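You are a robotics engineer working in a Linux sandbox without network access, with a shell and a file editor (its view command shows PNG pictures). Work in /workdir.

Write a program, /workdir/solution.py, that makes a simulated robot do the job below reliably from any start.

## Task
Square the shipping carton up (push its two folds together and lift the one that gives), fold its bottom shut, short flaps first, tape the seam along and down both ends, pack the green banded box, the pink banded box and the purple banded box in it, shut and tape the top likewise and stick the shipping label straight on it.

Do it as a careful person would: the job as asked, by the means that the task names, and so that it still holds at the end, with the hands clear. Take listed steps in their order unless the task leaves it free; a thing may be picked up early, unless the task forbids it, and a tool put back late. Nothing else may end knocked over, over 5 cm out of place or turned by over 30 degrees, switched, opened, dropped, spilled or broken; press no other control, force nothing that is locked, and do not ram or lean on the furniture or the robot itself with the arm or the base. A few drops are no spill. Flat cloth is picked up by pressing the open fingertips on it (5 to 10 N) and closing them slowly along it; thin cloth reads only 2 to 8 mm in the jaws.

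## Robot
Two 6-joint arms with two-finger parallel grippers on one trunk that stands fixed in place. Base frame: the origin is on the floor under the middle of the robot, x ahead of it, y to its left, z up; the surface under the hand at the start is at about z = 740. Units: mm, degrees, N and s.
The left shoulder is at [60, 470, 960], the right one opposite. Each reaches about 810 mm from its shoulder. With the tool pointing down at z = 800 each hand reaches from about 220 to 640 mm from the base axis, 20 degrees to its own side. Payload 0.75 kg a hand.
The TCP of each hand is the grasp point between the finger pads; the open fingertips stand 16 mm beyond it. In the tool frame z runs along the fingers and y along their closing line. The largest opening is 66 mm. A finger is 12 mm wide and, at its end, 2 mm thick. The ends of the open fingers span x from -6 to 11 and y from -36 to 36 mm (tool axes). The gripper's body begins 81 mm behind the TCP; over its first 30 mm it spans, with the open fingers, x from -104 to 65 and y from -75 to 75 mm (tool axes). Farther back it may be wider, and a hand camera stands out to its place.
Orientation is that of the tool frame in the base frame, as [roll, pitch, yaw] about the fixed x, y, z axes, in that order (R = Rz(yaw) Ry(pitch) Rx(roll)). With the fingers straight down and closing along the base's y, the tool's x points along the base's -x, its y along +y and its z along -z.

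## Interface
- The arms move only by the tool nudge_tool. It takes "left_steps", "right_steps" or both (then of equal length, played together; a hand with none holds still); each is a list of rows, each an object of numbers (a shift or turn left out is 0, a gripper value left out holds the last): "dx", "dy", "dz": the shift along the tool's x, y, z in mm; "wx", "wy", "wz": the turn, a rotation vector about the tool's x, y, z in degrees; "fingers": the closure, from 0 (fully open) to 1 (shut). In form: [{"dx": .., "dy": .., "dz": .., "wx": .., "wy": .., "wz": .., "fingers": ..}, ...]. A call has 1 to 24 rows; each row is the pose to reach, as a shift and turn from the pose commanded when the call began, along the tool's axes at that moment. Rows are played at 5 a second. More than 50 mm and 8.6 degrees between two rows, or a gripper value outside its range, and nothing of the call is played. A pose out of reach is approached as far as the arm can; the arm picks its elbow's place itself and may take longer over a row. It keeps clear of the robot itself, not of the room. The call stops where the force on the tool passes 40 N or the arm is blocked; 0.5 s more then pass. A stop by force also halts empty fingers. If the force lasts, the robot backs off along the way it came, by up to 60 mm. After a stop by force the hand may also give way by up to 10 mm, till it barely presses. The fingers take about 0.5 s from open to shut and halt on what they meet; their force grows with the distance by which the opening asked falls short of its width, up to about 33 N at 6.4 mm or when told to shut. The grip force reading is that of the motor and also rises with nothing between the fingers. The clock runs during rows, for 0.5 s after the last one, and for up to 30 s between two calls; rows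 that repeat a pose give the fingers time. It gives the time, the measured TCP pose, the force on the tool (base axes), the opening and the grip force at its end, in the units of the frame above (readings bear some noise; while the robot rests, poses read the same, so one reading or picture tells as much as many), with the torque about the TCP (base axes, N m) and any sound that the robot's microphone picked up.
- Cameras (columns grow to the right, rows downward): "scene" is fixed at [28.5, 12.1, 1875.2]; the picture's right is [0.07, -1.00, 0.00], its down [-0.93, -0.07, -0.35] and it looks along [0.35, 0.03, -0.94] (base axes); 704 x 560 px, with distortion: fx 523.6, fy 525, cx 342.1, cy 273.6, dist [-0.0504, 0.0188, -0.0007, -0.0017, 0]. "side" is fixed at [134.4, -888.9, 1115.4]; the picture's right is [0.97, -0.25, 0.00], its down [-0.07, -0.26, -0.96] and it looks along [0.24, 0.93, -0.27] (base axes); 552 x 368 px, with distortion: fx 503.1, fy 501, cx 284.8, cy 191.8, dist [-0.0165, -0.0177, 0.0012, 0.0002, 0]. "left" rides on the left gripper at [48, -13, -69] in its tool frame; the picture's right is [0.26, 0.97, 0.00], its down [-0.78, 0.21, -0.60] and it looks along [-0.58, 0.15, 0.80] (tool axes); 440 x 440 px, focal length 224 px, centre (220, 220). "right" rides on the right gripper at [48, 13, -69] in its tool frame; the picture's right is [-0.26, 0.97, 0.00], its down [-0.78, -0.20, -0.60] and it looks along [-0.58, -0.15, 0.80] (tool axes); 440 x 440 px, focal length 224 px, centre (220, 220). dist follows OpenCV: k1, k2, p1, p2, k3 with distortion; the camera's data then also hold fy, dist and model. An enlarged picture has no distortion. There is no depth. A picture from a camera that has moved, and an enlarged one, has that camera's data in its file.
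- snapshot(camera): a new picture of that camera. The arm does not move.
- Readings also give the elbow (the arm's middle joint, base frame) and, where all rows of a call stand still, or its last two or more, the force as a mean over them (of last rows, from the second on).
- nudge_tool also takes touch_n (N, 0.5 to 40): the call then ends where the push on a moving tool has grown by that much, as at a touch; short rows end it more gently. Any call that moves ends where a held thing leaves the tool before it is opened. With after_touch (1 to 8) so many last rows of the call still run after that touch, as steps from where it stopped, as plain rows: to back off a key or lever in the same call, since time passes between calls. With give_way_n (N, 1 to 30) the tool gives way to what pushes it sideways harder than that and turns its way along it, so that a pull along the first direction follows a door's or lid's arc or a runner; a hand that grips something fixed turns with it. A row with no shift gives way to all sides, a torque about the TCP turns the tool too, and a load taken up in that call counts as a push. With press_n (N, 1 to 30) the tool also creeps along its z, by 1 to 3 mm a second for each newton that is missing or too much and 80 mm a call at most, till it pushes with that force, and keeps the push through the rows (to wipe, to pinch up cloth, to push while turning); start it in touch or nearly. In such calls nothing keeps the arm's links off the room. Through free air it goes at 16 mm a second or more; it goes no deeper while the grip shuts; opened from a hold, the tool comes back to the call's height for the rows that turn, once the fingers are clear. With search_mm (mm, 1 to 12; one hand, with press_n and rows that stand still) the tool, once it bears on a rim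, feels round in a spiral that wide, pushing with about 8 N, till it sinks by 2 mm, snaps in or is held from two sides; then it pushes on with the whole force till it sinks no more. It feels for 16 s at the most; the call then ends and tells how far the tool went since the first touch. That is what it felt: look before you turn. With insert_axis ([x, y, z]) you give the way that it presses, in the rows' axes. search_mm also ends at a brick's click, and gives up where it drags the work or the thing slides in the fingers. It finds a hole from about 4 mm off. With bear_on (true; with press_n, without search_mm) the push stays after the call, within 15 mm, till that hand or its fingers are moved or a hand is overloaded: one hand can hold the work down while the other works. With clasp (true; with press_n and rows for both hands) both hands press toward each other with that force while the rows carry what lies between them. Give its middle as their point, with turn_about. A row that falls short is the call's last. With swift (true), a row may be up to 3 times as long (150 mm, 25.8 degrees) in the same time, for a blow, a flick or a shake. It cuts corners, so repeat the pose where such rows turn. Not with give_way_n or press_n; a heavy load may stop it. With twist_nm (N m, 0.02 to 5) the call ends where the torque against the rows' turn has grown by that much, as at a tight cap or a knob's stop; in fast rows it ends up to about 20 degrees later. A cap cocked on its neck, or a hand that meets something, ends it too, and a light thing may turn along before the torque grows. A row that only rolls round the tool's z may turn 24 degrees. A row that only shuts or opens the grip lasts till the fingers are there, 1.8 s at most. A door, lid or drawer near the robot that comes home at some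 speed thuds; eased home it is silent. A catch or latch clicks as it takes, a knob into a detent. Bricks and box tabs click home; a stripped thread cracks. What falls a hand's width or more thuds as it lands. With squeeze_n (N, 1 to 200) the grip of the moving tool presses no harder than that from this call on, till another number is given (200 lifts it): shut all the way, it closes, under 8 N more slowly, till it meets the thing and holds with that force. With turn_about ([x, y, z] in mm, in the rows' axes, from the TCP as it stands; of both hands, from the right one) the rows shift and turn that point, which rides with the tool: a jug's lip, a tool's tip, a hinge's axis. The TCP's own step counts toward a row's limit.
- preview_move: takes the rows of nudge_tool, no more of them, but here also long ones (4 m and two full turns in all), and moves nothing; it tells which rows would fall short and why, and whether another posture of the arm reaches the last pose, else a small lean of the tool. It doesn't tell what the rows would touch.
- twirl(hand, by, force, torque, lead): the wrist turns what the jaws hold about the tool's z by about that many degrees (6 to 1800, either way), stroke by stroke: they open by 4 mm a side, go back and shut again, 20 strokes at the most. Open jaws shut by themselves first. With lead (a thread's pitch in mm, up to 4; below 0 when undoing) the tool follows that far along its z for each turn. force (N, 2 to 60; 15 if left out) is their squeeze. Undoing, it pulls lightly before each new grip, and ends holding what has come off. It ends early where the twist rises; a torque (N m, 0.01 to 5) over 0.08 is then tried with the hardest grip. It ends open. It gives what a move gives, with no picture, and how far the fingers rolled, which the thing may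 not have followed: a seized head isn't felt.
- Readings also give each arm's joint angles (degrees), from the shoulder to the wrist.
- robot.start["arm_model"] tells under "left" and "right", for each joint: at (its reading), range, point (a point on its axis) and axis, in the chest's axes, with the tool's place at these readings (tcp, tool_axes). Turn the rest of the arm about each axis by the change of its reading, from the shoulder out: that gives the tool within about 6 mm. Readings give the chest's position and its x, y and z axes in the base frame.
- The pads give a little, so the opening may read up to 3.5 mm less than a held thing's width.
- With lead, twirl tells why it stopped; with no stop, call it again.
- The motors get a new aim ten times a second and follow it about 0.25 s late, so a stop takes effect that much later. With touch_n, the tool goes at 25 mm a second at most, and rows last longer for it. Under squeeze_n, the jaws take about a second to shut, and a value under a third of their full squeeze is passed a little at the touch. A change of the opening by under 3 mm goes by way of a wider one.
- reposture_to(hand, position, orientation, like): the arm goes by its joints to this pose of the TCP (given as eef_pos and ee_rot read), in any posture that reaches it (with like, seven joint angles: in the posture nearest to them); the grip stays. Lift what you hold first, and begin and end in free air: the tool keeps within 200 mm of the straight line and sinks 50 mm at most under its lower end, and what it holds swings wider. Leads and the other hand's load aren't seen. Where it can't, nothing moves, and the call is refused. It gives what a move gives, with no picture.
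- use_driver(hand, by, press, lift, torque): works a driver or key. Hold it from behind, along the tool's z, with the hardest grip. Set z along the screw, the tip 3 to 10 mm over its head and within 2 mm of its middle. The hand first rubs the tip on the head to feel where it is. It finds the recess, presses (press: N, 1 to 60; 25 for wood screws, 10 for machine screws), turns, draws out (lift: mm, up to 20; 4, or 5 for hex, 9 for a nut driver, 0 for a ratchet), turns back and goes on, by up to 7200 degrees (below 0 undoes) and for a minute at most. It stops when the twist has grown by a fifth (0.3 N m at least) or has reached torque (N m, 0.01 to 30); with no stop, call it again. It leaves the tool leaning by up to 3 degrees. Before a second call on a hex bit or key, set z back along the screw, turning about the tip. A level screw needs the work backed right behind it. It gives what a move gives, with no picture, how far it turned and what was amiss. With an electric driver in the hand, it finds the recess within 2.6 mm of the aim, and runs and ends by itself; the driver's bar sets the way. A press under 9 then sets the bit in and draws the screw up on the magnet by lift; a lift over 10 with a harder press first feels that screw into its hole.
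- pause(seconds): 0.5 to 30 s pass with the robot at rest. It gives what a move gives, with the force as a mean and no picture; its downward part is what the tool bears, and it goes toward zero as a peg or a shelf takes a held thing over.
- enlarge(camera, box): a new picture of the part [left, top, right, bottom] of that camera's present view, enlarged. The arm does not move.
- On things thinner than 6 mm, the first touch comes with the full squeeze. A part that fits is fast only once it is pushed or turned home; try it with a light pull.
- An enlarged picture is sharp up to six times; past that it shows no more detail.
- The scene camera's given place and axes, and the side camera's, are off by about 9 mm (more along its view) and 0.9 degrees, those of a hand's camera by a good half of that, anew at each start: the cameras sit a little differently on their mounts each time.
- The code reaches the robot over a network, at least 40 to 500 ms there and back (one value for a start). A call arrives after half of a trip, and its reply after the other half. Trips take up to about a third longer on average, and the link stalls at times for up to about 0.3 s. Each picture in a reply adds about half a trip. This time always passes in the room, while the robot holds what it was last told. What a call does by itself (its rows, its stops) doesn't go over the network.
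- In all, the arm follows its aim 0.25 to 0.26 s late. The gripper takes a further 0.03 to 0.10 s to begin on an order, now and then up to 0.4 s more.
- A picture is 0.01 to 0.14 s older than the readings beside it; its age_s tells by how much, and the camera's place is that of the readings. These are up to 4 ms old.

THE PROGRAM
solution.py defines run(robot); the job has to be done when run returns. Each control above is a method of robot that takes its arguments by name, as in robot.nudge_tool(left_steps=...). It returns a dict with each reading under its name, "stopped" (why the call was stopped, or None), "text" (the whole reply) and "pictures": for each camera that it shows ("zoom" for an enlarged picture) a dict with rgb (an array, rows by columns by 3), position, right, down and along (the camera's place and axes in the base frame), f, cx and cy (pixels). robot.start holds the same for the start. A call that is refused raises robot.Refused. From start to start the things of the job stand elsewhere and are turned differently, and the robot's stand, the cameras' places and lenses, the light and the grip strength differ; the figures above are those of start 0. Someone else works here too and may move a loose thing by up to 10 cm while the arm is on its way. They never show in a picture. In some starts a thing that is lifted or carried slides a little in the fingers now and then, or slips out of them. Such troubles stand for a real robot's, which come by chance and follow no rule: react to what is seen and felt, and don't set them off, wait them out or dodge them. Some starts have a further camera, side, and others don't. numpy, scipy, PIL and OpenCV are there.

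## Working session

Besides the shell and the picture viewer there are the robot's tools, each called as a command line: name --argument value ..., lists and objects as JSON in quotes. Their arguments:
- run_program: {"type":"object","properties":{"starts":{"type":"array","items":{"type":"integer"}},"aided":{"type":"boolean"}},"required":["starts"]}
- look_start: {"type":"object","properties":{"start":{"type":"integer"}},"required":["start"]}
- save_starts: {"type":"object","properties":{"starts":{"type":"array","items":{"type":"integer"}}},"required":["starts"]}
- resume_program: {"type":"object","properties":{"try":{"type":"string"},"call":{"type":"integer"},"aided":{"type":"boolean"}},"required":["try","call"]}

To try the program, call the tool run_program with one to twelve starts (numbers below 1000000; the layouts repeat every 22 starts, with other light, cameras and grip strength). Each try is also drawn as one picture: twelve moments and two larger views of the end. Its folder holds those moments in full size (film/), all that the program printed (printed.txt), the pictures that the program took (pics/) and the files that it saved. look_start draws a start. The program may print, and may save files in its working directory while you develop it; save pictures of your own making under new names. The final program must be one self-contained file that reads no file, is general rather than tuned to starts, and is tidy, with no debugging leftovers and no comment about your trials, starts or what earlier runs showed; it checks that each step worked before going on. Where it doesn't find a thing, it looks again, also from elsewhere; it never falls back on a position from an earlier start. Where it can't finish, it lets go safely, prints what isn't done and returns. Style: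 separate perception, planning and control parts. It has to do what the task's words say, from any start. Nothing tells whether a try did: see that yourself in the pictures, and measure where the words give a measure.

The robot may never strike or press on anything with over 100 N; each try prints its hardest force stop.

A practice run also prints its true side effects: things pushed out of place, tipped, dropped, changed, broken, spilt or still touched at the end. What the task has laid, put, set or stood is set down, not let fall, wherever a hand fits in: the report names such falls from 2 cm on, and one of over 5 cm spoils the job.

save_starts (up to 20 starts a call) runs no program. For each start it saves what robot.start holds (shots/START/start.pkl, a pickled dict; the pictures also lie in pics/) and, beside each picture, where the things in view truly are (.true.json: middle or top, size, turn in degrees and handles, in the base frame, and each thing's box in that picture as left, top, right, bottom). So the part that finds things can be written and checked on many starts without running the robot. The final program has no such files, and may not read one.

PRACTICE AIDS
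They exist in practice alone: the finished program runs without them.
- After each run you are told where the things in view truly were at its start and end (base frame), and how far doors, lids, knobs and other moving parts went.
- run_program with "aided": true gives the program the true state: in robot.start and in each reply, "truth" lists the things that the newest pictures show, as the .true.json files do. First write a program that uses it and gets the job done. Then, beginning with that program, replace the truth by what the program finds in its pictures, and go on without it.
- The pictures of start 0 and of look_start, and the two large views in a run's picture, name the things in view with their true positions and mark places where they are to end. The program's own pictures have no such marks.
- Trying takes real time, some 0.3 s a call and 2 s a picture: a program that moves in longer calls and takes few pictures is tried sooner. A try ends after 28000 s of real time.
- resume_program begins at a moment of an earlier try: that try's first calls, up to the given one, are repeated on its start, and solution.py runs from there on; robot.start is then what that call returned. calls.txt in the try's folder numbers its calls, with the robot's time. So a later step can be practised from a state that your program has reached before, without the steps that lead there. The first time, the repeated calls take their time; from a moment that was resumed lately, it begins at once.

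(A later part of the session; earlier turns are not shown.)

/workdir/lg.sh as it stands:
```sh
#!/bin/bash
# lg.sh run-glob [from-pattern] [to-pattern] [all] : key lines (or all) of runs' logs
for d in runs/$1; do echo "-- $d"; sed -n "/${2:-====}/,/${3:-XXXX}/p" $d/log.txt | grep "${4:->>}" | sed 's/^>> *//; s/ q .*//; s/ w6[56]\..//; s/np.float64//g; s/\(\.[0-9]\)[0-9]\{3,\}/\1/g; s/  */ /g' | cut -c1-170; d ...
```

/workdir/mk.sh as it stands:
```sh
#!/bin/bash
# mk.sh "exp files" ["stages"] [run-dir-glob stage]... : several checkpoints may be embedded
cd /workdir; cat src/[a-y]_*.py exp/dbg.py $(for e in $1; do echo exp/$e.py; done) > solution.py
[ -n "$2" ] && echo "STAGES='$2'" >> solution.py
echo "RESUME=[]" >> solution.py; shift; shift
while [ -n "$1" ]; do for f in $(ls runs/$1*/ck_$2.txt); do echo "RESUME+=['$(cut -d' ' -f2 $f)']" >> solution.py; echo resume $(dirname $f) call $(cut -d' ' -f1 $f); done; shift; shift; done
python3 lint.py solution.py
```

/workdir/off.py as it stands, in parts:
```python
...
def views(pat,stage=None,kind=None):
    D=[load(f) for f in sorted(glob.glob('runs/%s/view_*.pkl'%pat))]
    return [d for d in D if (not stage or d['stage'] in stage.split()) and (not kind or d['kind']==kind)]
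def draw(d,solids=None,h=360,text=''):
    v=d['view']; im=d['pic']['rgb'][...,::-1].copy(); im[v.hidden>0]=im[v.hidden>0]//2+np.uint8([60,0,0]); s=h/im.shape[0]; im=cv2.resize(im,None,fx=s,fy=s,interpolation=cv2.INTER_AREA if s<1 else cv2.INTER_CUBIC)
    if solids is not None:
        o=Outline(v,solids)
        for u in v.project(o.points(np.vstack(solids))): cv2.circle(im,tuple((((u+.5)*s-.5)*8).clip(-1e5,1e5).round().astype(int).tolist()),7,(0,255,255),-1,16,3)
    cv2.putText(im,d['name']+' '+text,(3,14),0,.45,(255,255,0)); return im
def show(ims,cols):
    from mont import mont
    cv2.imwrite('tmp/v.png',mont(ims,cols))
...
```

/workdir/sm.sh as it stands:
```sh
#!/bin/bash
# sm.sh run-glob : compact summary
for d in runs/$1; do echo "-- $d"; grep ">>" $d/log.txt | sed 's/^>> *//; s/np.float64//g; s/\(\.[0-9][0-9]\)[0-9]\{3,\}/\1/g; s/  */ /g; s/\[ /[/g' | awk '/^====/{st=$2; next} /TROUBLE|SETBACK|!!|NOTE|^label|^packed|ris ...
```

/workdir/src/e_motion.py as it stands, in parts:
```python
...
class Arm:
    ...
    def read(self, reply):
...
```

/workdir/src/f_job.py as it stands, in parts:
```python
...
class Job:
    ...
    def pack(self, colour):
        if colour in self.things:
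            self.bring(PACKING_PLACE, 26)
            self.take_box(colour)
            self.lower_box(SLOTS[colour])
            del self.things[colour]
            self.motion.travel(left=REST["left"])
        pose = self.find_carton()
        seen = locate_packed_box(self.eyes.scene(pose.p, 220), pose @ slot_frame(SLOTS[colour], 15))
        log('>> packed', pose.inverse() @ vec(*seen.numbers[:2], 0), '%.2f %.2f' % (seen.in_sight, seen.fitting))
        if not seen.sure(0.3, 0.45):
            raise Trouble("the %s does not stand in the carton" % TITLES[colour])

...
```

View /workdir/tmp/v.png

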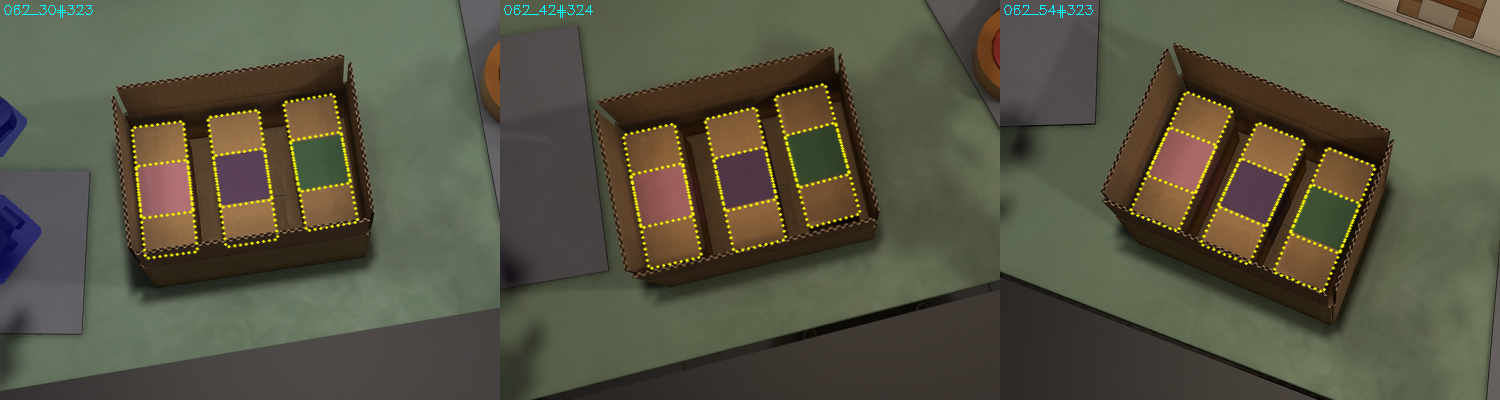

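```bash
cd /workdir && sed -i 's/if not seen.sure(0.3, 0.45):/if not seen.sure(0.3, 0.5):/' src/f_job.py && ./mk.sh ""
```

```text
(no output)
```

run_program --starts '[44,45,46,47,48,49,50,51]' --aided true

```text
start 44: the program ran to its end; ended at 1236 s after 592 calls; force stops 0; side effects: none; picture: runs/063_start44/film.png
truly, at the start (base frame, mm): shipping carton middle [338.0, 125.0, 742.0], turned -53.0 degrees; green banded box middle [474.0, 476.0, 800.0], turned -113.0 degrees; shipping carton inside top [291.0, 90.0, 826.0], turned -53.0 degrees; pink banded box middle [567.0, 440.0, 800.0], turned -111.0 degrees; purple banded box middle [660.0, 404.0, 800.0], turned -109.0 degrees; shipping label middle [406.0, -404.0, 821.0], turned -88.0 degrees; shipping carton back bottom flap middle [352.0, -71.0, 751.0], turned to 0.0 degrees (shut 90.0, open 0.0); shipping carton back wall middle [437.0, -7.0, 751.0], turned to 178.0 degrees (shut 90.0, open 0.0); shipping carton front bottom flap middle [253.0, 61.0, 742.0], turned to 0.0 degrees (shut 90.0, open 0.0); shipping carton left bottom flap middle [234.0, 93.0, 749.0], turned to 0.0 degrees (shut 90.0, open 0.0); shipping carton left wall middle [316.0, 155.0, 749.0], turned to 2.0 degrees (shut 90.0, open 0.0); shipping carton back top flap middle [522.0, 57.0, 751.0], turned to 0.0 degrees (shut 90.0, open 0.0); shipping carton front top flap middle [424.0, 189.0, 742.0], turned to 0.0 degrees (shut 90.0, open 0.0); shipping carton left top flap middle [398.0, 216.0, 749.0], turned to 0.0 degrees (shut 90.0, open 0.0); red tape gun middle [399.0, -262.0, 775.0], turned 7.0 degrees; tape gun board middle [418.0, -333.0, 743.0], turned -88.0 degrees
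truly, at the end (base frame, mm): shipping carton middle [397.0, 48.0, 806.0], turned -35.0 degrees; green banded box middle [417.0, -66.0, 801.0], turned -123.0 degrees; shipping carton inside top [348.0, -20.0, 748.0], turned -35.0 degrees; pink banded box middle [279.0, 29.0, 801.0], turned -124.0 degrees; purple banded box middle [343.0, -18.0, 797.0], turned -124.0 degrees; shipping label middle [322.0, -52.0, 873.0], turned 55.0 degrees; label feeder middle [436.0, -402.0, 783.0], turned -88.0 degrees; shipping carton back top flap middle [329.0, -59.0, 871.0], turned to 90.0 degrees (shut 90.0, open 0.0); red tape gun middle [418.0, -250.0, 775.0], turned 6.0 degrees; shipping carton right top flap middle [415.0, -70.0, 867.0], turned to 89.7 degrees (shut 90.0, open 0.0); tape gun board middle [420.0, -333.0, 743.0], turned -88.0 degrees; shipping carton back wall middle [305.0, -93.0, 806.0], turned to 92.3 degrees (shut 90.0, open 0.0); shipping carton left top flap middle [287.0, 25.0, 867.0], turned to 89.7 degrees (shut 90.0, open 0.0); shipping carton front top flap middle [373.0, 14.0, 871.0], turned to 90.0 degrees (shut 90.0, open 0.0); shipping carton right wall middle [450.0, -93.0, 806.0], turned to 87.7 degrees (shut 90.0, open 0.0); shipping carton left wall middle [252.0, 48.0, 806.0], turned to 87.7 degrees (shut 90.0, open 0.0)
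truly, parts that move: shipping carton back bottom flap turns from 90 (shut) to 0 (open) degrees: 0 at the start, -1.3 to 90.4 on the way, 90 at the end; shipping carton back wall turns from 90 (shut) to 0 (open) degrees: 178 at the start, 45 to 178 on the way, 92.3 at the end; shipping carton front bottom flap turns from 90 (shut) to 0 (open) degrees: 0 at the start, -1.5 to 90.4 on the way, 90 at the end; shipping carton left bottom flap turns from 90 (shut) to 0 (open) degrees: 0 at the start, 0 to 156.2 on the way, 89.7 at the end; shipping carton left wall turns from 90 (shut) to 0 (open) degrees: 2 at the start, 2 to 135 on the way, 87.7 at the end; shipping carton back top flap turns from 90 (shut) to 0 (open) degrees: 0 at the start, -1.5 to 90.3 on the way, 90 at the end; shipping carton front top flap turns from 90 (shut) to 0 (open) degrees: 0 at the start, -0.6 to 90.3 on the way, 90 at the end; shipping carton left top flap turns from 90 (shut) to 0 (open) degrees: 0 at the start, 0 to 100 on the way, 89.7 at the end

start 45: the program ran to its end; ended at 1216 s after 556 calls; force stops 1, the hardest at 40 N; side effects: none; picture: runs/063_start45/film.png
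truly, at the start (base frame, mm): shipping carton middle [478.0, 113.0, 742.0], turned -90.0 degrees; green banded box middle [399.0, 466.0, 800.0], turned -107.0 degrees; shipping carton inside top [419.0, 113.0, 826.0], turned -90.0 degrees; pink banded box middle [496.0, 440.0, 800.0], turned -105.0 degrees; purple banded box middle [593.0, 414.0, 800.0], turned -103.0 degrees; shipping label middle [513.0, -417.0, 821.0], turned -90.0 degrees; shipping carton back bottom flap middle [371.0, -52.0, 751.0], turned to 0.0 degrees (shut 90.0, open 0.0); shipping carton right bottom flap middle [375.0, -90.0, 745.0], turned to -0.0 degrees (shut 90.0, open 0.0); shipping carton front bottom flap middle [371.0, 113.0, 742.0], turned to 0.0 degrees (shut 90.0, open 0.0); shipping carton back wall middle [478.0, -52.0, 751.0], turned to 178.0 degrees (shut 90.0, open 0.0); shipping carton left bottom flap middle [375.0, 151.0, 749.0], turned to 0.0 degrees (shut 90.0, open 0.0); shipping carton right wall middle [478.0, -90.0, 745.0], turned to 2.0 degrees (shut 90.0, open 0.0); shipping carton left wall middle [478.0, 151.0, 749.0], turned to 2.0 degrees (shut 90.0, open 0.0); goods board middle [496.0, 440.0, 743.0], turned -105.0 degrees; shipping carton back top flap middle [585.0, -52.0, 751.0], turned to 0.0 degrees (shut 90.0, open 0.0); shipping carton front top flap middle [585.0, 113.0, 742.0], turned to 0.0 degrees (shut 90.0, open 0.0)
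truly, at the end (base frame, mm): shipping carton middle [395.0, 49.0, 806.0], turned -36.0 degrees; green banded box middle [414.0, -62.0, 801.0], turned -124.0 degrees; shipping carton inside top [346.0, -19.0, 748.0], turned -36.0 degrees; pink banded box middle [278.0, 34.0, 801.0], turned -125.0 degrees; purple banded box middle [342.0, -19.0, 797.0], turned -124.0 degrees; shipping label middle [323.0, -55.0, 873.0], turned 54.0 degrees; shipping carton back top flap middle [326.0, -57.0, 871.0], turned to 89.8 degrees (shut 90.0, open 0.0); shipping carton right top flap middle [412.0, -69.0, 867.0], turned to 89.8 degrees (shut 90.0, open 0.0); shipping carton back wall middle [301.0, -91.0, 806.0], turned to 92.2 degrees (shut 90.0, open 0.0); shipping carton left top flap middle [285.0, 28.0, 867.0], turned to 89.7 degrees (shut 90.0, open 0.0); shipping carton front top flap middle [371.0, 15.0, 871.0], turned to 90.0 degrees (shut 90.0, open 0.0); red tape gun middle [507.0, -265.0, 775.0], turned 7.0 degrees; shipping carton right wall middle [447.0, -92.0, 806.0], turned to 87.8 degrees (shut 90.0, open 0.0); label feeder middle [539.0, -417.0, 783.0], turned -90.0 degrees; shipping carton left wall middle [250.0, 51.0, 806.0], turned to 87.8 degrees (shut 90.0, open 0.0); tape gun board middle [528.0, -347.0, 743.0], turned -90.0 degrees
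truly, parts that move: shipping carton back bottom flap turns from 90 (shut) to 0 (open) degrees: 0 at the start, -1.5 to 90.3 on the way, 90 at the end; shipping carton right bottom flap turns from 90 (shut) to 0 (open) degrees: -0 at the start, -0 to 148.1 on the way, 89.7 at the end; shipping carton front bottom flap turns from 90 (shut) to 0 (open) degrees: 0 at the start, -1.5 to 90.4 on the way, 90 at the end; shipping carton back wall turns from 90 (shut) to 0 (open) degrees: 178 at the start, 45 to 178 on the way, 92.2 at the end; shipping carton left bottom flap turns from 90 (shut) to 0 (open) degrees: 0 at the start, 0 to 153.5 on the way, 89.7 at the end; shipping carton right wall turns from 90 (shut) to 0 (open) degrees: 2 at the start, 2 to 135 on the way, 87.8 at the end; shipping carton left wall turns from 90 (shut) to 0 (open) degrees: 2 at the start, 2 to 135 on the way, 87.8 at the end; shipping carton back top flap turns from 90 (shut) to 0 (open) degrees: 0 at the start, -1.5 to 90.3 on the way, 89.8 at the end

start 46: the program ran to its end; ended at 1171 s after 527 calls; force stops 1, the hardest at 40 N; side effects: none; picture: runs/063_start46/film.png
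truly, at the start (base frame, mm): shipping carton middle [350.0, 129.0, 742.0], turned -85.0 degrees; green banded box middle [384.0, 346.0, 800.0], turned -16.0 degrees; shipping carton inside top [292.0, 124.0, 826.0], turned -85.0 degrees; pink banded box middle [408.0, 443.0, 800.0], turned -14.0 degrees; purple banded box middle [433.0, 540.0, 800.0], turned -12.0 degrees; shipping label middle [401.0, -398.0, 821.0], turned -96.0 degrees; shipping carton back wall middle [365.0, -35.0, 751.0], turned to 178.0 degrees (shut 90.0, open 0.0); shipping carton right wall middle [368.0, -73.0, 745.0], turned to 2.0 degrees (shut 90.0, open 0.0); shipping carton back bottom flap middle [259.0, -44.0, 751.0], turned to 0.0 degrees (shut 90.0, open 0.0); shipping carton back top flap middle [471.0, -26.0, 751.0], turned to 0.0 degrees (shut 90.0, open 0.0); shipping carton right bottom flap middle [266.0, -82.0, 745.0], turned to -0.0 degrees (shut 90.0, open 0.0); shipping carton left wall middle [347.0, 167.0, 749.0], turned to 2.0 degrees (shut 90.0, open 0.0); shipping carton front bottom flap middle [244.0, 120.0, 742.0], turned to 0.0 degrees (shut 90.0, open 0.0); shipping carton front top flap middle [456.0, 138.0, 742.0], turned to 0.0 degrees (shut 90.0, open 0.0); shipping carton left bottom flap middle [245.0, 158.0, 749.0], turned to 0.0 degrees (shut 90.0, open 0.0); shipping carton left top flap middle [449.0, 176.0, 749.0], turned to 0.0 degrees (shut 90.0, open 0.0)
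truly, at the end (base frame, mm): shipping carton middle [387.0, 38.0, 806.0], turned -30.0 degrees; green banded box middle [412.0, -74.0, 801.0], turned 60.0 degrees; shipping carton inside top [345.0, -35.0, 748.0], turned -30.0 degrees; pink banded box middle [266.0, 12.0, 801.0], turned 58.0 degrees; purple banded box middle [346.0, -34.0, 797.0], turned 59.0 degrees; shipping label middle [319.0, -69.0, 873.0], turned 60.0 degrees; shipping carton back top flap middle [318.0, -68.0, 871.0], turned to 89.9 degrees (shut 90.0, open 0.0); label feeder middle [429.0, -401.0, 783.0], turned -96.0 degrees; red tape gun middle [404.0, -257.0, 775.0], turned 0.0 degrees; shipping carton right top flap middle [412.0, -72.0, 867.0], turned to 89.8 degrees (shut 90.0, open 0.0); shipping carton back wall middle [297.0, -105.0, 806.0], turned to 87.9 degrees (shut 90.0, open 0.0); tape gun board middle [425.0, -330.0, 743.0], turned -96.0 degrees; goods board middle [408.0, 443.0, 743.0], turned -14.0 degrees; shipping carton left top flap middle [272.0, 5.0, 867.0], turned to 89.8 degrees (shut 90.0, open 0.0); shipping carton front top flap middle [366.0, 2.0, 871.0], turned to 90.1 degrees (shut 90.0, open 0.0); shipping carton right wall middle [447.0, -94.0, 806.0], turned to 92.1 degrees (shut 90.0, open 0.0)
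truly, parts that move: shipping carton back wall turns from 90 (shut) to 0 (open) degrees: 178 at the start, 45 to 178 on the way, 87.9 at the end; shipping carton right wall turns from 90 (shut) to 0 (open) degrees: 2 at the start, 2 to 135 on the way, 92.1 at the end; shipping carton back bottom flap turns from 90 (shut) to 0 (open) degrees: 0 at the start, -1.5 to 90.4 on the way, 90 at the end; shipping carton back top flap turns from 90 (shut) to 0 (open) degrees: 0 at the start, -1.5 to 90.3 on the way, 89.9 at the end; shipping carton right bottom flap turns from 90 (shut) to 0 (open) degrees: -0 at the start, -0 to 155.6 on the way, 89.7 at the end; shipping carton left wall turns from 90 (shut) to 0 (open) degrees: 2 at the start, 2 to 135 on the way, 92.1 at the end; shipping carton front bottom flap turns from 90 (shut) to 0 (open) degrees: 0 at the start, -1.5 to 90.4 on the way, 90 at the end; shipping carton front top flap turns from 90 (shut) to 0 (open) degrees: 0 at the start, -0.4 to 90.3 on the way, 90.1 at the end

start 47: the program ran to its end; ended at 511 s after 230 calls; force stops 0; side effects: none; picture: runs/063_start47/film.png
truly, at the start (base frame, mm): shipping carton middle [418.0, 101.0, 742.0], turned -97.0 degrees; green banded box middle [569.0, 420.0, 800.0], turned 103.0 degrees; shipping carton inside top [360.0, 108.0, 826.0], turned -97.0 degrees; pink banded box middle [472.0, 394.0, 800.0], turned 105.0 degrees; purple banded box middle [376.0, 368.0, 800.0], turned 107.0 degrees; shipping label middle [397.0, -402.0, 821.0], turned -97.0 degrees; shipping carton back wall middle [398.0, -63.0, 751.0], turned to 178.0 degrees (shut 90.0, open 0.0); shipping carton back bottom flap middle [292.0, -49.0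, 751.0], turned to 0.0 degrees (shut 90.0, open 0.0); shipping carton right wall middle [393.0, -100.0, 745.0], turned to 2.0 degrees (shut 90.0, open 0.0); shipping carton right bottom flap middle [291.0, -87.0, 745.0], turned to -0.0 degrees (shut 90.0, open 0.0); shipping carton back top flap middle [503.0, -76.0, 751.0], turned to 0.0 degrees (shut 90.0, open 0.0); shipping carton front bottom flap middle [313.0, 114.0, 742.0], turned to 0.0 degrees (shut 90.0, open 0.0); red tape gun middle [413.0, -260.0, 775.0], turned -2.0 degrees; goods board middle [472.0, 394.0, 743.0], turned 105.0 degrees; shipping carton left wall middle [423.0, 138.0, 749.0], turned to 2.0 degrees (shut 90.0, open 0.0); shipping carton left bottom flap middle [321.0, 151.0, 749.0], turned to 0.0 degrees (shut 90.0, open 0.0)
truly, at the end (base frame, mm): shipping carton middle [311.0, -25.0, 888.0], turned -40.0 degrees; green banded box middle [569.0, 420.0, 800.0], turned 103.0 degrees; shipping carton inside top [366.0, 40.0, 947.0], turned -40.0 degrees; pink banded box middle [472.0, 394.0, 800.0], turned 105.0 degrees; purple banded box middle [376.0, 368.0, 800.0], turned 107.0 degrees; shipping label middle [397.0, -402.0, 821.0], turned -97.0 degrees; shipping carton left bottom flap middle [295.0, 93.0, 991.0], turned to 0.0 degrees (shut 90.0, open 0.0); shipping carton left wall middle [295.0, 93.0, 888.0], turned to 66.4 degrees (shut 90.0, open 0.0); shipping carton front bottom flap middle [311.0, -25.0, 995.0], turned to 0.1 degrees (shut 90.0, open 0.0); shipping carton right bottom flap middle [479.0, -66.0, 991.0], turned to -0.0 degrees (shut 90.0, open 0.0); shipping carton back bottom flap middle [462.0, 51.0, 995.0], turned to 0.0 degrees (shut 90.0, open 0.0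); label feeder middle [423.0, -405.0, 783.0], turned -97.0 degrees; red tape gun middle [413.0, -260.0, 775.0], turned -2.0 degrees; tape gun board middle [420.0, -334.0, 743.0], turned -97.0 degrees; shipping carton right wall middle [479.0, -66.0, 888.0], turned to 66.4 degrees (shut 90.0, open 0.0); shipping carton back wall middle [462.0, 51.0, 888.0], turned to 113.6 degrees (shut 90.0, open 0.0)
truly, parts that move: shipping carton back wall turns from 90 (shut) to 0 (open) degrees: 178 at the start, 45 to 178 on the way, 113.6 at the end; shipping carton back bottom flap turns from 90 (shut) to 0 (open) degrees: 0 at the start, 0 to 0 on the way, 0 at the end; shipping carton right wall turns from 90 (shut) to 0 (open) degrees: 2 at the start, 2 to 135 on the way, 66.4 at the end; shipping carton right bottom flap turns from 90 (shut) to 0 (open) degrees: -0 at the start, -0 to -0 on the way, -0 at the end; shipping carton back top flap turns from 90 (shut) to 0 (open) degrees: 0 at the start, 0 to 1.4 on the way, 0.6 at the end; shipping carton front bottom flap turns from 90 (shut) to 0 (open) degrees: 0 at the start, 0 to 0.1 on the way, 0.1 at the end; shipping carton left wall turns from 90 (shut) to 0 (open) degrees: 2 at the start, 2 to 135 on the way, 66.4 at the end; shipping carton left bottom flap turns from 90 (shut) to 0 (open) degrees: 0 at the start, 0 to 0 on the way, 0 at the end
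TROUBLE in bottom the carton cannot be brought into place

start 48: the program ran to its end; ended at 1094 s after 493 calls; force stops 0; side effects: none; picture: runs/063_start48/film.png
truly, at the start (base frame, mm): shipping carton middle [349.0, 123.0, 742.0], turned -84.0 degrees; green banded box middle [559.0, 435.0, 800.0], turned 70.0 degrees; shipping carton inside top [291.0, 116.0, 826.0], turned -84.0 degrees; pink banded box middle [464.0, 466.0, 800.0], turned 72.0 degrees; purple banded box middle [369.0, 496.0, 800.0], turned 74.0 degrees; shipping label middle [415.0, -408.0, 821.0], turned -94.0 degrees; label feeder middle [441.0, -410.0, 783.0], turned -94.0 degrees; tape gun board middle [434.0, -339.0, 743.0], turned -94.0 degrees; red tape gun middle [423.0, -266.0, 775.0], turned 1.0 degrees; shipping carton left wall middle [345.0, 160.0, 749.0], turned to 2.0 degrees (shut 90.0, open 0.0); goods board middle [464.0, 466.0, 743.0], turned 72.0 degrees; shipping carton left bottom flap middle [243.0, 149.0, 749.0], turned to 0.0 degrees (shut 90.0, open 0.0); shipping carton left top flap middle [447.0, 172.0, 749.0], turned to 0.0 degrees (shut 90.0, open 0.0)
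truly, at the end (base frame, mm): shipping carton middle [399.0, 40.0, 806.0], turned -36.0 degrees; green banded box middle [421.0, -75.0, 801.0], turned 55.0 degrees; shipping carton inside top [350.0, -29.0, 748.0], turned -36.0 degrees; pink banded box middle [284.0, 20.0, 801.0], turned 55.0 degrees; purple banded box middle [350.0, -27.0, 797.0], turned 53.0 degrees; shipping label middle [326.0, -64.0, 873.0], turned 54.0 degrees; shipping carton back top flap middle [331.0, -67.0, 871.0], turned to 90.1 degrees (shut 90.0, open 0.0); label feeder middle [441.0, -410.0, 783.0], turned -94.0 degrees; shipping carton right top flap middle [417.0, -79.0, 867.0], turned to 89.8 degrees (shut 90.0, open 0.0); red tape gun middle [431.0, -276.0, 775.0], turned -1.0 degrees; shipping carton back wall middle [306.0, -101.0, 806.0], turned to 92.3 degrees (shut 90.0, open 0.0); tape gun board middle [434.0, -339.0, 743.0], turned -94.0 degrees; shipping carton left top flap middle [289.0, 17.0, 867.0], turned to 89.8 degrees (shut 90.0, open 0.0); shipping carton right wall middle [451.0, -102.0, 806.0], turned to 87.7 degrees (shut 90.0, open 0.0); shipping carton front top flap middle [375.0, 6.0, 871.0], turned to 90.1 degrees (shut 90.0, open 0.0); goods board middle [464.0, 466.0, 743.0], turned 72.0 degrees
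truly, parts that move: shipping carton left wall turns from 90 (shut) to 0 (open) degrees: 2 at the start, 2 to 135 on the way, 87.7 at the end; shipping carton left bottom flap turns from 90 (shut) to 0 (open) degrees: 0 at the start, 0 to 152.9 on the way, 89.7 at the end; shipping carton left top flap turns from 90 (shut) to 0 (open) degrees: 0 at the start, 0 to 99.4 on the way, 89.8 at the end; shipping carton front bottom flap turns from 90 (shut) to 0 (open) degrees: 0 at the start, -1.5 to 90.4 on the way, 90 at the end; shipping carton front top flap turns from 90 (shut) to 0 (open) degrees: 0 at the start, -0.2 to 90.3 on the way, 90.1 at the end; shipping carton right bottom flap turns from 90 (shut) to 0 (open) degrees: -0 at the start, -0 to 156 on the way, 89.7 at the end; shipping carton back wall turns from 90 (shut) to 0 (open) degrees: 178 at the start, 45 to 178 on the way, 92.3 at the end; shipping carton back top flap turns from 90 (shut) to 0 (open) degrees: 0 at the start, -1.5 to 90.3 on the way, 90.1 at the end

start 49: the program ran to its end; ended at 1169 s after 511 calls; force stops 1, the hardest at 40 N; side effects: none; picture: runs/063_start49/film.png
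truly, at the start (base frame, mm): shipping carton middle [441.0, 99.0, 742.0], turned -87.0 degrees; green banded box middle [397.0, 390.0, 800.0], turned -65.0 degrees; shipping carton inside top [383.0, 95.0, 826.0], turned -87.0 degrees; pink banded box middle [486.0, 435.0, 800.0], turned -63.0 degrees; purple banded box middle [575.0, 480.0, 800.0], turned -61.0 degrees; shipping label middle [399.0, -405.0, 821.0], turned -88.0 degrees; shipping carton back bottom flap middle [344.0, -72.0, 751.0], turned to 0.0 degrees (shut 90.0, open 0.0); shipping carton right bottom flap middle [350.0, -109.0, 745.0], turned to -0.0 degrees (shut 90.0, open 0.0); shipping carton back wall middle [451.0, -66.0, 751.0], turned to 178.0 degrees (shut 90.0, open 0.0); shipping carton front bottom flap middle [335.0, 93.0, 742.0], turned to 0.0 degrees (shut 90.0, open 0.0); shipping carton left bottom flap middle [336.0, 130.0, 749.0], turned to 0.0 degrees (shut 90.0, open 0.0); shipping carton left wall middle [439.0, 136.0, 749.0], turned to 2.0 degrees (shut 90.0, open 0.0); red tape gun middle [393.0, -263.0, 775.0], turned 7.0 degrees; shipping carton back top flap middle [557.0, -60.0, 751.0], turned to 0.0 degrees (shut 90.0, open 0.0); shipping carton right top flap middle [555.0, -97.0, 745.0], turned to -0.0 degrees (shut 90.0, open 0.0); goods board middle [486.0, 435.0, 743.0], turned -63.0 degrees
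truly, at the end (base frame, mm): shipping carton middle [402.0, 39.0, 806.0], turned -34.0 degrees; green banded box middle [422.0, -77.0, 801.0], turned 57.0 degrees; shipping carton inside top [354.0, -30.0, 748.0], turned -34.0 degrees; pink banded box middle [291.0, 11.0, 801.0], turned 54.0 degrees; purple banded box middle [354.0, -33.0, 797.0], turned 56.0 degrees; shipping label middle [335.0, -66.0, 873.0], turned 56.0 degrees; label feeder middle [426.0, -404.0, 783.0], turned -88.0 degrees; shipping carton back top flap middle [336.0, -69.0, 871.0], turned to 89.8 degrees (shut 90.0, open 0.0); red tape gun middle [390.0, -263.0, 775.0], turned 7.0 degrees; shipping carton right top flap middle [422.0, -79.0, 867.0], turned to 89.8 degrees (shut 90.0, open 0.0); tape gun board middle [412.0, -335.0, 743.0], turned -88.0 degrees; shipping carton back wall middle [312.0, -103.0, 806.0], turned to 92.3 degrees (shut 90.0, open 0.0); shipping carton left top flap middle [292.0, 14.0, 867.0], turned to 89.8 degrees (shut 90.0, open 0.0); shipping carton right wall middle [458.0, -101.0, 806.0], turned to 87.7 degrees (shut 90.0, open 0.0); shipping carton front top flap middle [378.0, 5.0, 871.0], turned to 90.1 degrees (shut 90.0, open 0.0); goods board middle [486.0, 435.0, 743.0], turned -63.0 degrees
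truly, parts that move: shipping carton back bottom flap turns from 90 (shut) to 0 (open) degrees: 0 at the start, 0 to 90.4 on the way, 90 at the end; shipping carton right bottom flap turns from 90 (shut) to 0 (open) degrees: -0 at the start, -0 to 156.2 on the way, 89.7 at the end; shipping carton back wall turns from 90 (shut) to 0 (open) degrees: 178 at the start, 45 to 178 on the way, 92.3 at the end; shipping carton front bottom flap turns from 90 (shut) to 0 (open) degrees: 0 at the start, 0 to 90.6 on the way, 90 at the end; shipping carton left bottom flap turns from 90 (shut) to 0 (open) degrees: 0 at the start, 0 to 157.6 on the way, 89.7 at the end; shipping carton left wall turns from 90 (shut) to 0 (open) degrees: 2 at the start, 2 to 135 on the way, 87.7 at the end; shipping carton back top flap turns from 90 (shut) to 0 (open) degrees: 0 at the start, -1.5 to 90.3 on the way, 89.8 at the end; shipping carton right top flap turns from 90 (shut) to 0 (open) degrees: -0 at the start, -0 to 99 on the way, 89.8 at the end

start 50: the program ran to its end; ended at 319 s after 144 calls; force stops 0; side effects: none; picture: runs/063_start50/film.png
truly, at the start (base frame, mm): green banded box middle [362.0, 407.0, 800.0], turned -56.0 degrees; shipping carton inside top [411.0, 131.0, 826.0], turned -87.0 degrees; pink banded box middle [443.0, 465.0, 800.0], turned -54.0 degrees; purple banded box middle [524.0, 523.0, 800.0], turned -52.0 degrees; shipping label middle [448.0, -399.0, 821.0], turned -90.0 degrees; shipping carton back bottom flap middle [372.0, -36.0, 751.0], turned to 0.0 degrees (shut 90.0, open 0.0); shipping carton right bottom flap middle [377.0, -73.0, 745.0], turned to -0.0 degrees (shut 90.0, open 0.0); shipping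 carton front bottom flap middle [363.0, 129.0, 742.0], turned to 0.0 degrees (shut 90.0, open 0.0); shipping carton left bottom flap middle [365.0, 167.0, 749.0], turned to 0.0 degrees (shut 90.0, open 0.0); shipping carton back wall middle [478.0, -30.0, 751.0], turned to 178.0 degrees (shut 90.0, open 0.0); shipping carton right wall middle [480.0, -68.0, 745.0], turned to 2.0 degrees (shut 90.0, open 0.0); shipping carton left wall middle [467.0, 172.0, 749.0], turned to 2.0 degrees (shut 90.0, open 0.0); shipping carton back top flap middle [584.0, -25.0, 751.0], turned to 0.0 degrees (shut 90.0, open 0.0); red tape gun middle [445.0, -257.0, 775.0], turned 5.0 degrees; goods board middle [443.0, 465.0, 743.0], turned -54.0 degrees; shipping carton front top flap middle [576.0, 140.0, 742.0], turned to 0.0 degrees (shut 90.0, open 0.0)
truly, at the end (base frame, mm): shipping carton middle [278.0, -2.0, 888.0], turned -46.0 degrees; green banded box middle [362.0, 407.0, 800.0], turned -56.0 degrees; shipping carton inside top [339.0, 56.0, 947.0], turned -46.0 degrees; pink banded box middle [443.0, 465.0, 800.0], turned -54.0 degrees; purple banded box middle [524.0, 523.0, 800.0], turned -52.0 degrees; shipping label middle [448.0, -399.0, 821.0], turned -90.0 degrees; shipping carton left bottom flap middle [274.0, 113.0, 991.0], turned to 0.5 degrees (shut 90.0, open 0.0); shipping carton left wall middle [274.0, 114.0, 888.0], turned to 64.5 degrees (shut 90.0, open 0.0); shipping carton right bottom flap middle [440.0, -63.0, 991.0], turned to 1.3 degrees (shut 90.0, open 0.0); shipping carton back bottom flap middle [437.0, 52.0, 995.0], turned to 0.0 degrees (shut 90.0, open 0.0); shipping carton front bottom flap middle [278.0, -2.0, 995.0], turned to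 0.5 degrees (shut 90.0, open 0.0); shipping carton right wall middle [441.0, -64.0, 888.0], turned to 64.5 degrees (shut 90.0, open 0.0); label feeder middle [474.0, -399.0, 783.0], turned -90.0 degrees; red tape gun middle [445.0, -257.0, 775.0], turned 5.0 degrees; shipping carton back wall middle [437.0, 52.0, 888.0], turned to 115.5 degrees (shut 90.0, open 0.0); shipping carton left top flap middle [274.0, 114.0, 785.0], turned to 0.0 degrees (shut 90.0, open 0.0)
truly, parts that move: shipping carton back bottom flap turns from 90 (shut) to 0 (open) degrees: 0 at the start, 0 to 0 on the way, 0 at the end; shipping carton right bottom flap turns from 90 (shut) to 0 (open) degrees: -0 at the start, -0 to 1.6 on the way, 1.3 at the end; shipping carton front bottom flap turns from 90 (shut) to 0 (open) degrees: 0 at the start, 0 to 0.5 on the way, 0.5 at the end; shipping carton left bottom flap turns from 90 (shut) to 0 (open) degrees: 0 at the start, 0 to 0.5 on the way, 0.5 at the end; shipping carton back wall turns from 90 (shut) to 0 (open) degrees: 178 at the start, 45 to 178 on the way, 115.5 at the end; shipping carton right wall turns from 90 (shut) to 0 (open) degrees: 2 at the start, 2 to 135 on the way, 64.5 at the end; shipping carton left wall turns from 90 (shut) to 0 (open) degrees: 2 at the start, 2 to 135 on the way, 64.5 at the end; shipping carton back top flap turns from 90 (shut) to 0 (open) degrees: 0 at the start, 0 to 1.4 on the way, 1.4 at the end
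TROUBLE in bottom the carton is not to be seen as it should be

start 51: the program ran to its end; ended at 471 s after 223 calls; force stops 0; side effects: none; picture: runs/063_start51/film.png
truly, at the start (base frame, mm): shipping carton middle [417.0, 132.0, 742.0], turned -120.0 degrees; green banded box middle [567.0, 348.0, 800.0], turned -10.0 degrees; shipping carton inside top [367.0, 161.0, 826.0], turned -120.0 degrees; pink banded box middle [581.0, 447.0, 800.0], turned -8.0 degrees; purple banded box middle [596.0, 546.0, 800.0], turned -6.0 degrees; shipping label middle [399.0, -411.0, 821.0], turned -96.0 degrees; shipping carton back bottom flap middle [242.0, 43.0, 751.0], turned to 0.0 degrees (shut 90.0, open 0.0); shipping carton back wall middle [334.0, -11.0, 751.0], turned to 178.0 degrees (shut 90.0, open 0.0); shipping carton right bottom flap middle [226.0, 9.0, 745.0], turned to -0.0 degrees (shut 90.0, open 0.0); shipping carton right wall middle [315.0, -43.0, 745.0], turned to 2.0 degrees (shut 90.0, open 0.0); shipping carton back top flap middle [426.0, -64.0, 751.0], turned to 0.0 degrees (shut 90.0, open 0.0); shipping carton right top flap middle [403.0, -95.0, 745.0], turned to -0.0 degrees (shut 90.0, open 0.0); shipping carton front bottom flap middle [325.0, 186.0, 742.0], turned to 0.0 degrees (shut 90.0, open 0.0); shipping carton left bottom flap middle [348.0, 216.0, 749.0], turned to 0.0 degrees (shut 90.0, open 0.0); shipping carton left wall middle [436.0, 164.0, 749.0], turned to 2.0 degrees (shut 90.0, open 0.0); shipping carton front top flap middle [509.0, 78.0, 742.0], turned to 0.0 degrees (shut 90.0, open 0.0)
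truly, at the end (base frame, mm): shipping carton middle [314.0, -29.0, 888.0], turned -41.0 degrees; green banded box middle [567.0, 348.0, 800.0], turned -10.0 degrees; shipping carton inside top [369.0, 35.0, 947.0], turned -41.0 degrees; pink banded box middle [581.0, 447.0, 800.0], turned -8.0 degrees; purple banded box middle [596.0, 546.0, 800.0], turned -6.0 degrees; shipping label middle [399.0, -411.0, 821.0], turned -96.0 degrees; shipping carton left bottom flap middle [299.0, 88.0, 991.0], turned to 1.0 degrees (shut 90.0, open 0.0); shipping carton left wall middle [298.0, 89.0, 888.0], turned to 66.7 degrees (shut 90.0, open 0.0); shipping carton front bottom flap middle [314.0, -29.0, 995.0], turned to 0.4 degrees (shut 90.0, open 0.0); shipping carton right bottom flap middle [481.0, -71.0, 991.0], turned to 1.3 degrees (shut 90.0, open 0.0); shipping carton back bottom flap middle [465.0, 46.0, 995.0], turned to 0.0 degrees (shut 90.0, open 0.0); label feeder middle [425.0, -414.0, 783.0], turned -96.0 degrees; red tape gun middle [413.0, -270.0, 775.0], turned -1.0 degrees; tape gun board middle [421.0, -343.0, 743.0], turned -96.0 degrees; shipping carton right wall middle [481.0, -72.0, 888.0], turned to 66.7 degrees (shut 90.0, open 0.0); shipping carton back wall middle [465.0, 46.0, 888.0], turned to 113.3 degrees (shut 90.0, open 0.0)
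truly, parts that move: shipping carton back bottom flap turns from 90 (shut) to 0 (open) degrees: 0 at the start, 0 to 0 on the way, 0 at the end; shipping carton back wall turns from 90 (shut) to 0 (open) degrees: 178 at the start, 45 to 178 on the way, 113.3 at the end; shipping carton right bottom flap turns from 90 (shut) to 0 (open) degrees: -0 at the start, -0 to 2.2 on the way, 1.3 at the end; shipping carton right wall turns from 90 (shut) to 0 (open) degrees: 2 at the start, 2 to 135 on the way, 66.7 at the end; shipping carton back top flap turns from 90 (shut) to 0 (open) degrees: 0 at the start, 0 to 0.8 on the way, 0.5 at the end; shipping carton right top flap turns from 90 (shut) to 0 (open) degrees: -0 at the start, -0 to 0.7 on the way, 0.6 at the end; shipping carton front bottom flap turns from 90 (shut) to 0 (open) degrees: 0 at the start, 0 to 0.4 on the way, 0.4 at the end; shipping carton left bottom flap turns from 90 (shut) to 0 (open) degrees: 0 at the start, 0 to 1 on the way, 1 at the end
TROUBLE in bottom the carton has moved
```

```bash
cd /workdir; ./sm.sh '063*' 'rise 20\|packed\|label held'
```

```text
-- runs/063_start44
square: rise 90 18 span 384.6
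seal: SETBACK the tape does not take
label: label [7.4 -0.9 0. ] 0.50 1.00 1.00
-- runs/063_start45
square: rise 90 18 span 386.2
seal2: !! #484 ['stopped in row 7 (right hand): the force on the tool passed its limit at 40 N (the readings are from
label: label [1.6 0.4 0. ] 0.26 1.00 1.00
-- runs/063_start46
square: rise 90 18 span 388.6
seal: !! #184 ['stopped in row 7 (right hand): the force on the tool passed its limit at 40 N (the readings are from
label: label [2.7 -0.6 0. ] 0.20 1.00 0.95
-- runs/063_start47
square: rise 90 18 span 386.3
bottom: SETBACK the carton cannot be brought into place
bottom: SETBACK the carton cannot be brought into place
bottom: SETBACK the carton cannot be brought into place
bottom: TROUBLE the carton cannot be brought into place
-- runs/063_start48
square: rise 90 18 span 389.9
label: label [1.8 1.1 0. ] 0.00 1.00 1.00
-- runs/063_start49
square: rise 90 18 span 386.6
seal: !! #163 ['stopped in row 3 (right hand): the force on the tool passed its limit at 40 N (the readings are from
label: label [-1. -1.7 0. ] 0.17 1.00 1.00
-- runs/063_start50
square: rise 90 18 span 386.3
bottom: SETBACK the carton is not to be seen as it should be
bottom: SETBACK the carton is not to be seen as it should be
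bottom: SETBACK the carton is not to be seen as it should be
bottom: TROUBLE the carton is not to be seen as it should be
-- runs/063_start51
square: rise 90 18 span 386.1
bottom: SETBACK the carton has moved
bottom: SETBACK the carton cannot be brought into place
bottom: SETBACK the carton has moved
bottom: TROUBLE the carton has moved
```

```bash
cd /workdir && for s in 47 50 51; do ./lg.sh 063_start$s 'rise 90' 'SETBACK' | cut -c1-110 | head -24; done
```

```text
-- runs/063_start47
rise 90 18 span 386.3
#74 true [381.6 -0.7 826. ] az 91.4 up [100 2 0] th 90 
seen [381.3 -2.5 91.2 89.9] 0.92 1.00
==== stand #74 t192
#75 true [381.6 -0.7 826. ] az 91.4 up [100 2 0] th 90 
seen [381.4 -2.4 91.2 90.1] 0.91 0.99
#77 true [381.6 -0.7 826. ] az 91.4 up [100 2 0] th 90 
seen [381.4 -2.4 91.2 90.1] 1.00 1.00
#88 true [471.4 22.3 888.1] az 91.3 up [ 0 0 -100] th 89 
seen [397.5 19.6 93. 85.1] 1.00 0.14
#89 true [471.4 22.3 888.1] az 91.3 up [ 0 0 -100] th 89 
seen [471.7 19.4 91.4 92.9] 1.00 0.72
==== bottom #89 t222
#90 true [471.4 22.3 888.1] az 91.3 up [ 0 0 -100] th 89 
seen [471.5 19.7 91.1 92.5] 1.00 0.75
#92 true [471.5 22.5 888.1] az 91.3 up [ 0 0 -100] th 89 
seen [471.4 20.9 90.9 92.2] 0.93 0.74
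#103 true [427. 14.5 888.2] az 113.0 up [ 0 0 -100] th 66 
seen [424.7 11.4 112.3 114.2] 0.99 0.51
#104 true [427. 14.5 888.2] az 113.0 up [ 0 0 -100] th 66 
seen [430.1 10.4 113. 114.9] 1.00 0.74
#106 true [427. 14.5 888.1] az 113.0 up [ 0 0 -100] th 66 
seen [429.3 10.9 112.9 114.6] 0.82 0.78
-- runs/063_start50
rise 90 18 span 386.3
#85 true [380.4 -12.4 824.7] az 89.1 up [100 -2 0] th 79 
seen [384.3 -15.4 89.1 80. ] 0.91 0.92
==== stand #85 t193
#86 true [380.4 -12.4 824.7] az 89.1 up [100 -2 0] th 79 
seen [384.3 -15.4 89.1 80. ] 0.91 0.93
#88 true [380.4 -12.4 824.7] az 89.1 up [100 -2 0] th 79 
seen [384.3 -15.4 89.1 80. ] 0.93 0.93
#97 true [383.3 23. 888.2] az 114.4 up [ 0 0 -100] th 64 
seen [342. 10.2 92.9 94.6] 1.00 0.34
#98 true [383.3 23. 888.2] az 114.4 up [ 0 0 -100] th 64 
seen [386.8 20.5 114.6 116.8] 1.00 0.82
==== bottom #98 t220
#99 true [383.3 23. 888.2] az 114.4 up [ 0 0 -100] th 64 
seen [387. 20.1 114.5 116.4] 1.00 0.89
#101 true [383.3 23. 888.1] az 114.4 up [ 0 0 -100] th 64 
seen [387.3 19.8 114.5 116.3] 0.83 0.87
#112 true [376.5 19.5 888.2] az 129.5 up [ 0 0 -100] th 64 
seen [357.1 41.6 97.6 135.5] 1.00 0.28
#113 true [376.5 19.5 888.2] az 129.5 up [ 0 0 -100] th 64 
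seen [381.4 16.7 129.6 117.5] 1.00 0.70
#115 true [376.5 19.5 888.1] az 129.5 up [ 0 0 -100] th 64 
seen [382. 15.3 129.5 116.5] 0.78 0.78
-- runs/063_start51
rise 90 18 span 386.1
#86 true [389.4 -15.5 825.5] az 89.2 up [100 -1 0] th 81 
seen [386.7 -13.5 89.5 81.6] 0.92 0.91
==== stand #86 t202
#87 true [389.4 -15.5 825.5] az 89.2 up [100 -1 0] th 81 
seen [386.7 -13.4 89.5 81.6] 0.92 0.92
#89 true [389.4 -15.5 825.5] az 89.2 up [100 -1 0] th 81 
seen [386.7 -13.5 89.5 81.6] 0.97 0.93
#101 true [391.7 16. 888.2] az 116.5 up [ 0 0 -100] th 64 
seen [384.5 14.3 112.7 113.8] 1.00 0.35
#102 true [391.7 16. 888.2] az 116.5 up [ 0 0 -100] th 64 
seen [389.5 17. 116.8 116. ] 1.00 0.84
==== bottom #102 t232
#103 true [391.7 16. 888.2] az 116.5 up [ 0 0 -100] th 64 
seen [389.4 17.6 116.8 116.1] 1.00 0.88
#105 true [391.7 16. 888.1] az 116.5 up [ 0 0 -100] th 64 
seen [389.5 17.3 116.9 116. ] 0.86 0.92
#117 true [380.8 12.8 888.2] az 132.0 up [ 0 0 -100] th 64 
seen [355.7 33.7 97. 134.3] 1.00 0.17
#118 true [380.8 12.8 888.2] az 132.0 up [ 0 0 -100] th 64 
seen [380.6 13.8 132.5 116.7] 1.00 0.75
#120 true [380.7 12.7 888. ] az 132.0 up [ 0 0 -100] th 64 
seen [379.1 14.5 132.6 116.2] 0.83 0.82
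```

```bash
cd /workdir && ./lg.sh 063_start47 '==== stand' '==== bottom' . | cut -c1-110; cat > tmp/a.py <<'EOF'
exec(open('/workdir/off.py').read()); ims=[]
for s in (47,50,51):
    D=views('063_start%d'%s,'stand')[-2:]+views('063_start%d'%s,'bottom')[1:3]
    ims+=[draw(d,None,300) for d in D]
show(ims,4)
EOF
python3 tmp/a.py
```

```text
-- runs/063_start47
==== stand #74 t192
#75 true [381.6 -0.7 826. ] az 91.4 up [100 2 0] th 90 
seen [381.4 -2.4 91.2 90.1] 0.91 0.99
 #76 t196 l tip 358 167 961 err 1.7 -0.4 1.9 r0.4 F -8 2 1 w58.9
 #76 t196 r tip 365 -172 961 err 0.4 -1.3 -0.4 r0.3 F -10 -3 1 w59.4
#77 true [381.6 -0.7 826. ] az 91.4 up [100 2 0] th 90 
seen [381.4 -2.4 91.2 90.1] 1.00 1.00
 #78 t199 l tip 358 144 851 err 1.7 1.9 1.1 r0.1 F -6 4 4 w58.9
 #78 t199 r tip 364 -149 851 err -1.5 1.6 2.4 r0.3 F -8 -4 4 w59.4
 #79 t200 l tip 358 144 851 err 1.8 1.1 -1.1 r0.3 F 0 0 3 w58.9
 #79 t200 r tip 364 -149 851 err -1.1 1.6 0.5 r0.2 F -8 -3 2 w59.4
 #80 t201 l tip 358 144 851 err 0.3 -0.1 -1.2 r0.6 F 7 -1 -5 w58.9
 #80 t201 r tip 364 -149 851 err -0.3 1.1 -0.5 r0.2 F -9 -3 3 w59.4
 #81 t204 l tip 359 122 851 err 2.1 0.5 1.2 r0.6 F -6 14 2 w58.8
 #81 t204 r tip 364 -127 851 err 4.2 -1.8 -0.5 r0.3 F -8 -15 5 w59.5
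 #82 t209 l tip 390 138 941 err 2.2 2.7 0.6 r0.4 F 8 5 -9 w59.0
 #82 t209 r tip 391 -110 941 err 2.6 -4.0 -1.4 r0.8 F 9 -6 -8 w59.2
 #83 t211 l tip 393 144 923 err 3.9 3.2 6.1 r1.7 F 9 6 -2 w58.7
 #83 t211 r tip 393 -104 923 err 7.5 -5.2 5.0 r1.1 F 0 -12 -4 w59.0
 #84 t214 l tip 393 144 906 err 2.6 4.5 1.8 r0.7 F 1 3 3 w58.9
 #84 t214 r tip 393 -105 906 err 5.2 -5.3 -0.2 r1.1 F 2 -2 5 w59.0
 #85 t215 l tip 393 170 908 err -1.6 -0.2 0.5 r0.4 F 6 -4 -8 w58.9
 #85 t215 r tip 393 -130 908 err -1.4 -0.1 -0.5 r0.4 F 6 5 -8 w59.5
 #86 t217 l tip 393 190 1038 err -2.3 0.3 1.4 r0.5 F 1 -2 -6 w58.9
 #86 t217 r tip 393 -150 1038 err 0.1 -1.7 2.0 r0.3 F 2 1 -6 w59.5
 #87 t222 l tip 320 320 1080 err -1.6 -1.4 0.2 r0.4 F 1 -2 -4 w58.9
 #87 t222 r tip 320 -320 1080 err 0.4 -2.7 0.3 r0.7 F 1 0 -5 w59.5
#88 true [471.4 22.3 888.1] az 91.3 up [ 0 0 -100] th 89 
seen [397.5 19.6 93. 85.1] 1.00 0.14
#89 true [471.4 22.3 888.1] az 91.3 up [ 0 0 -100] th 89 
seen [471.7 19.4 91.4 92.9] 1.00 0.72
==== bottom #89 t222
```

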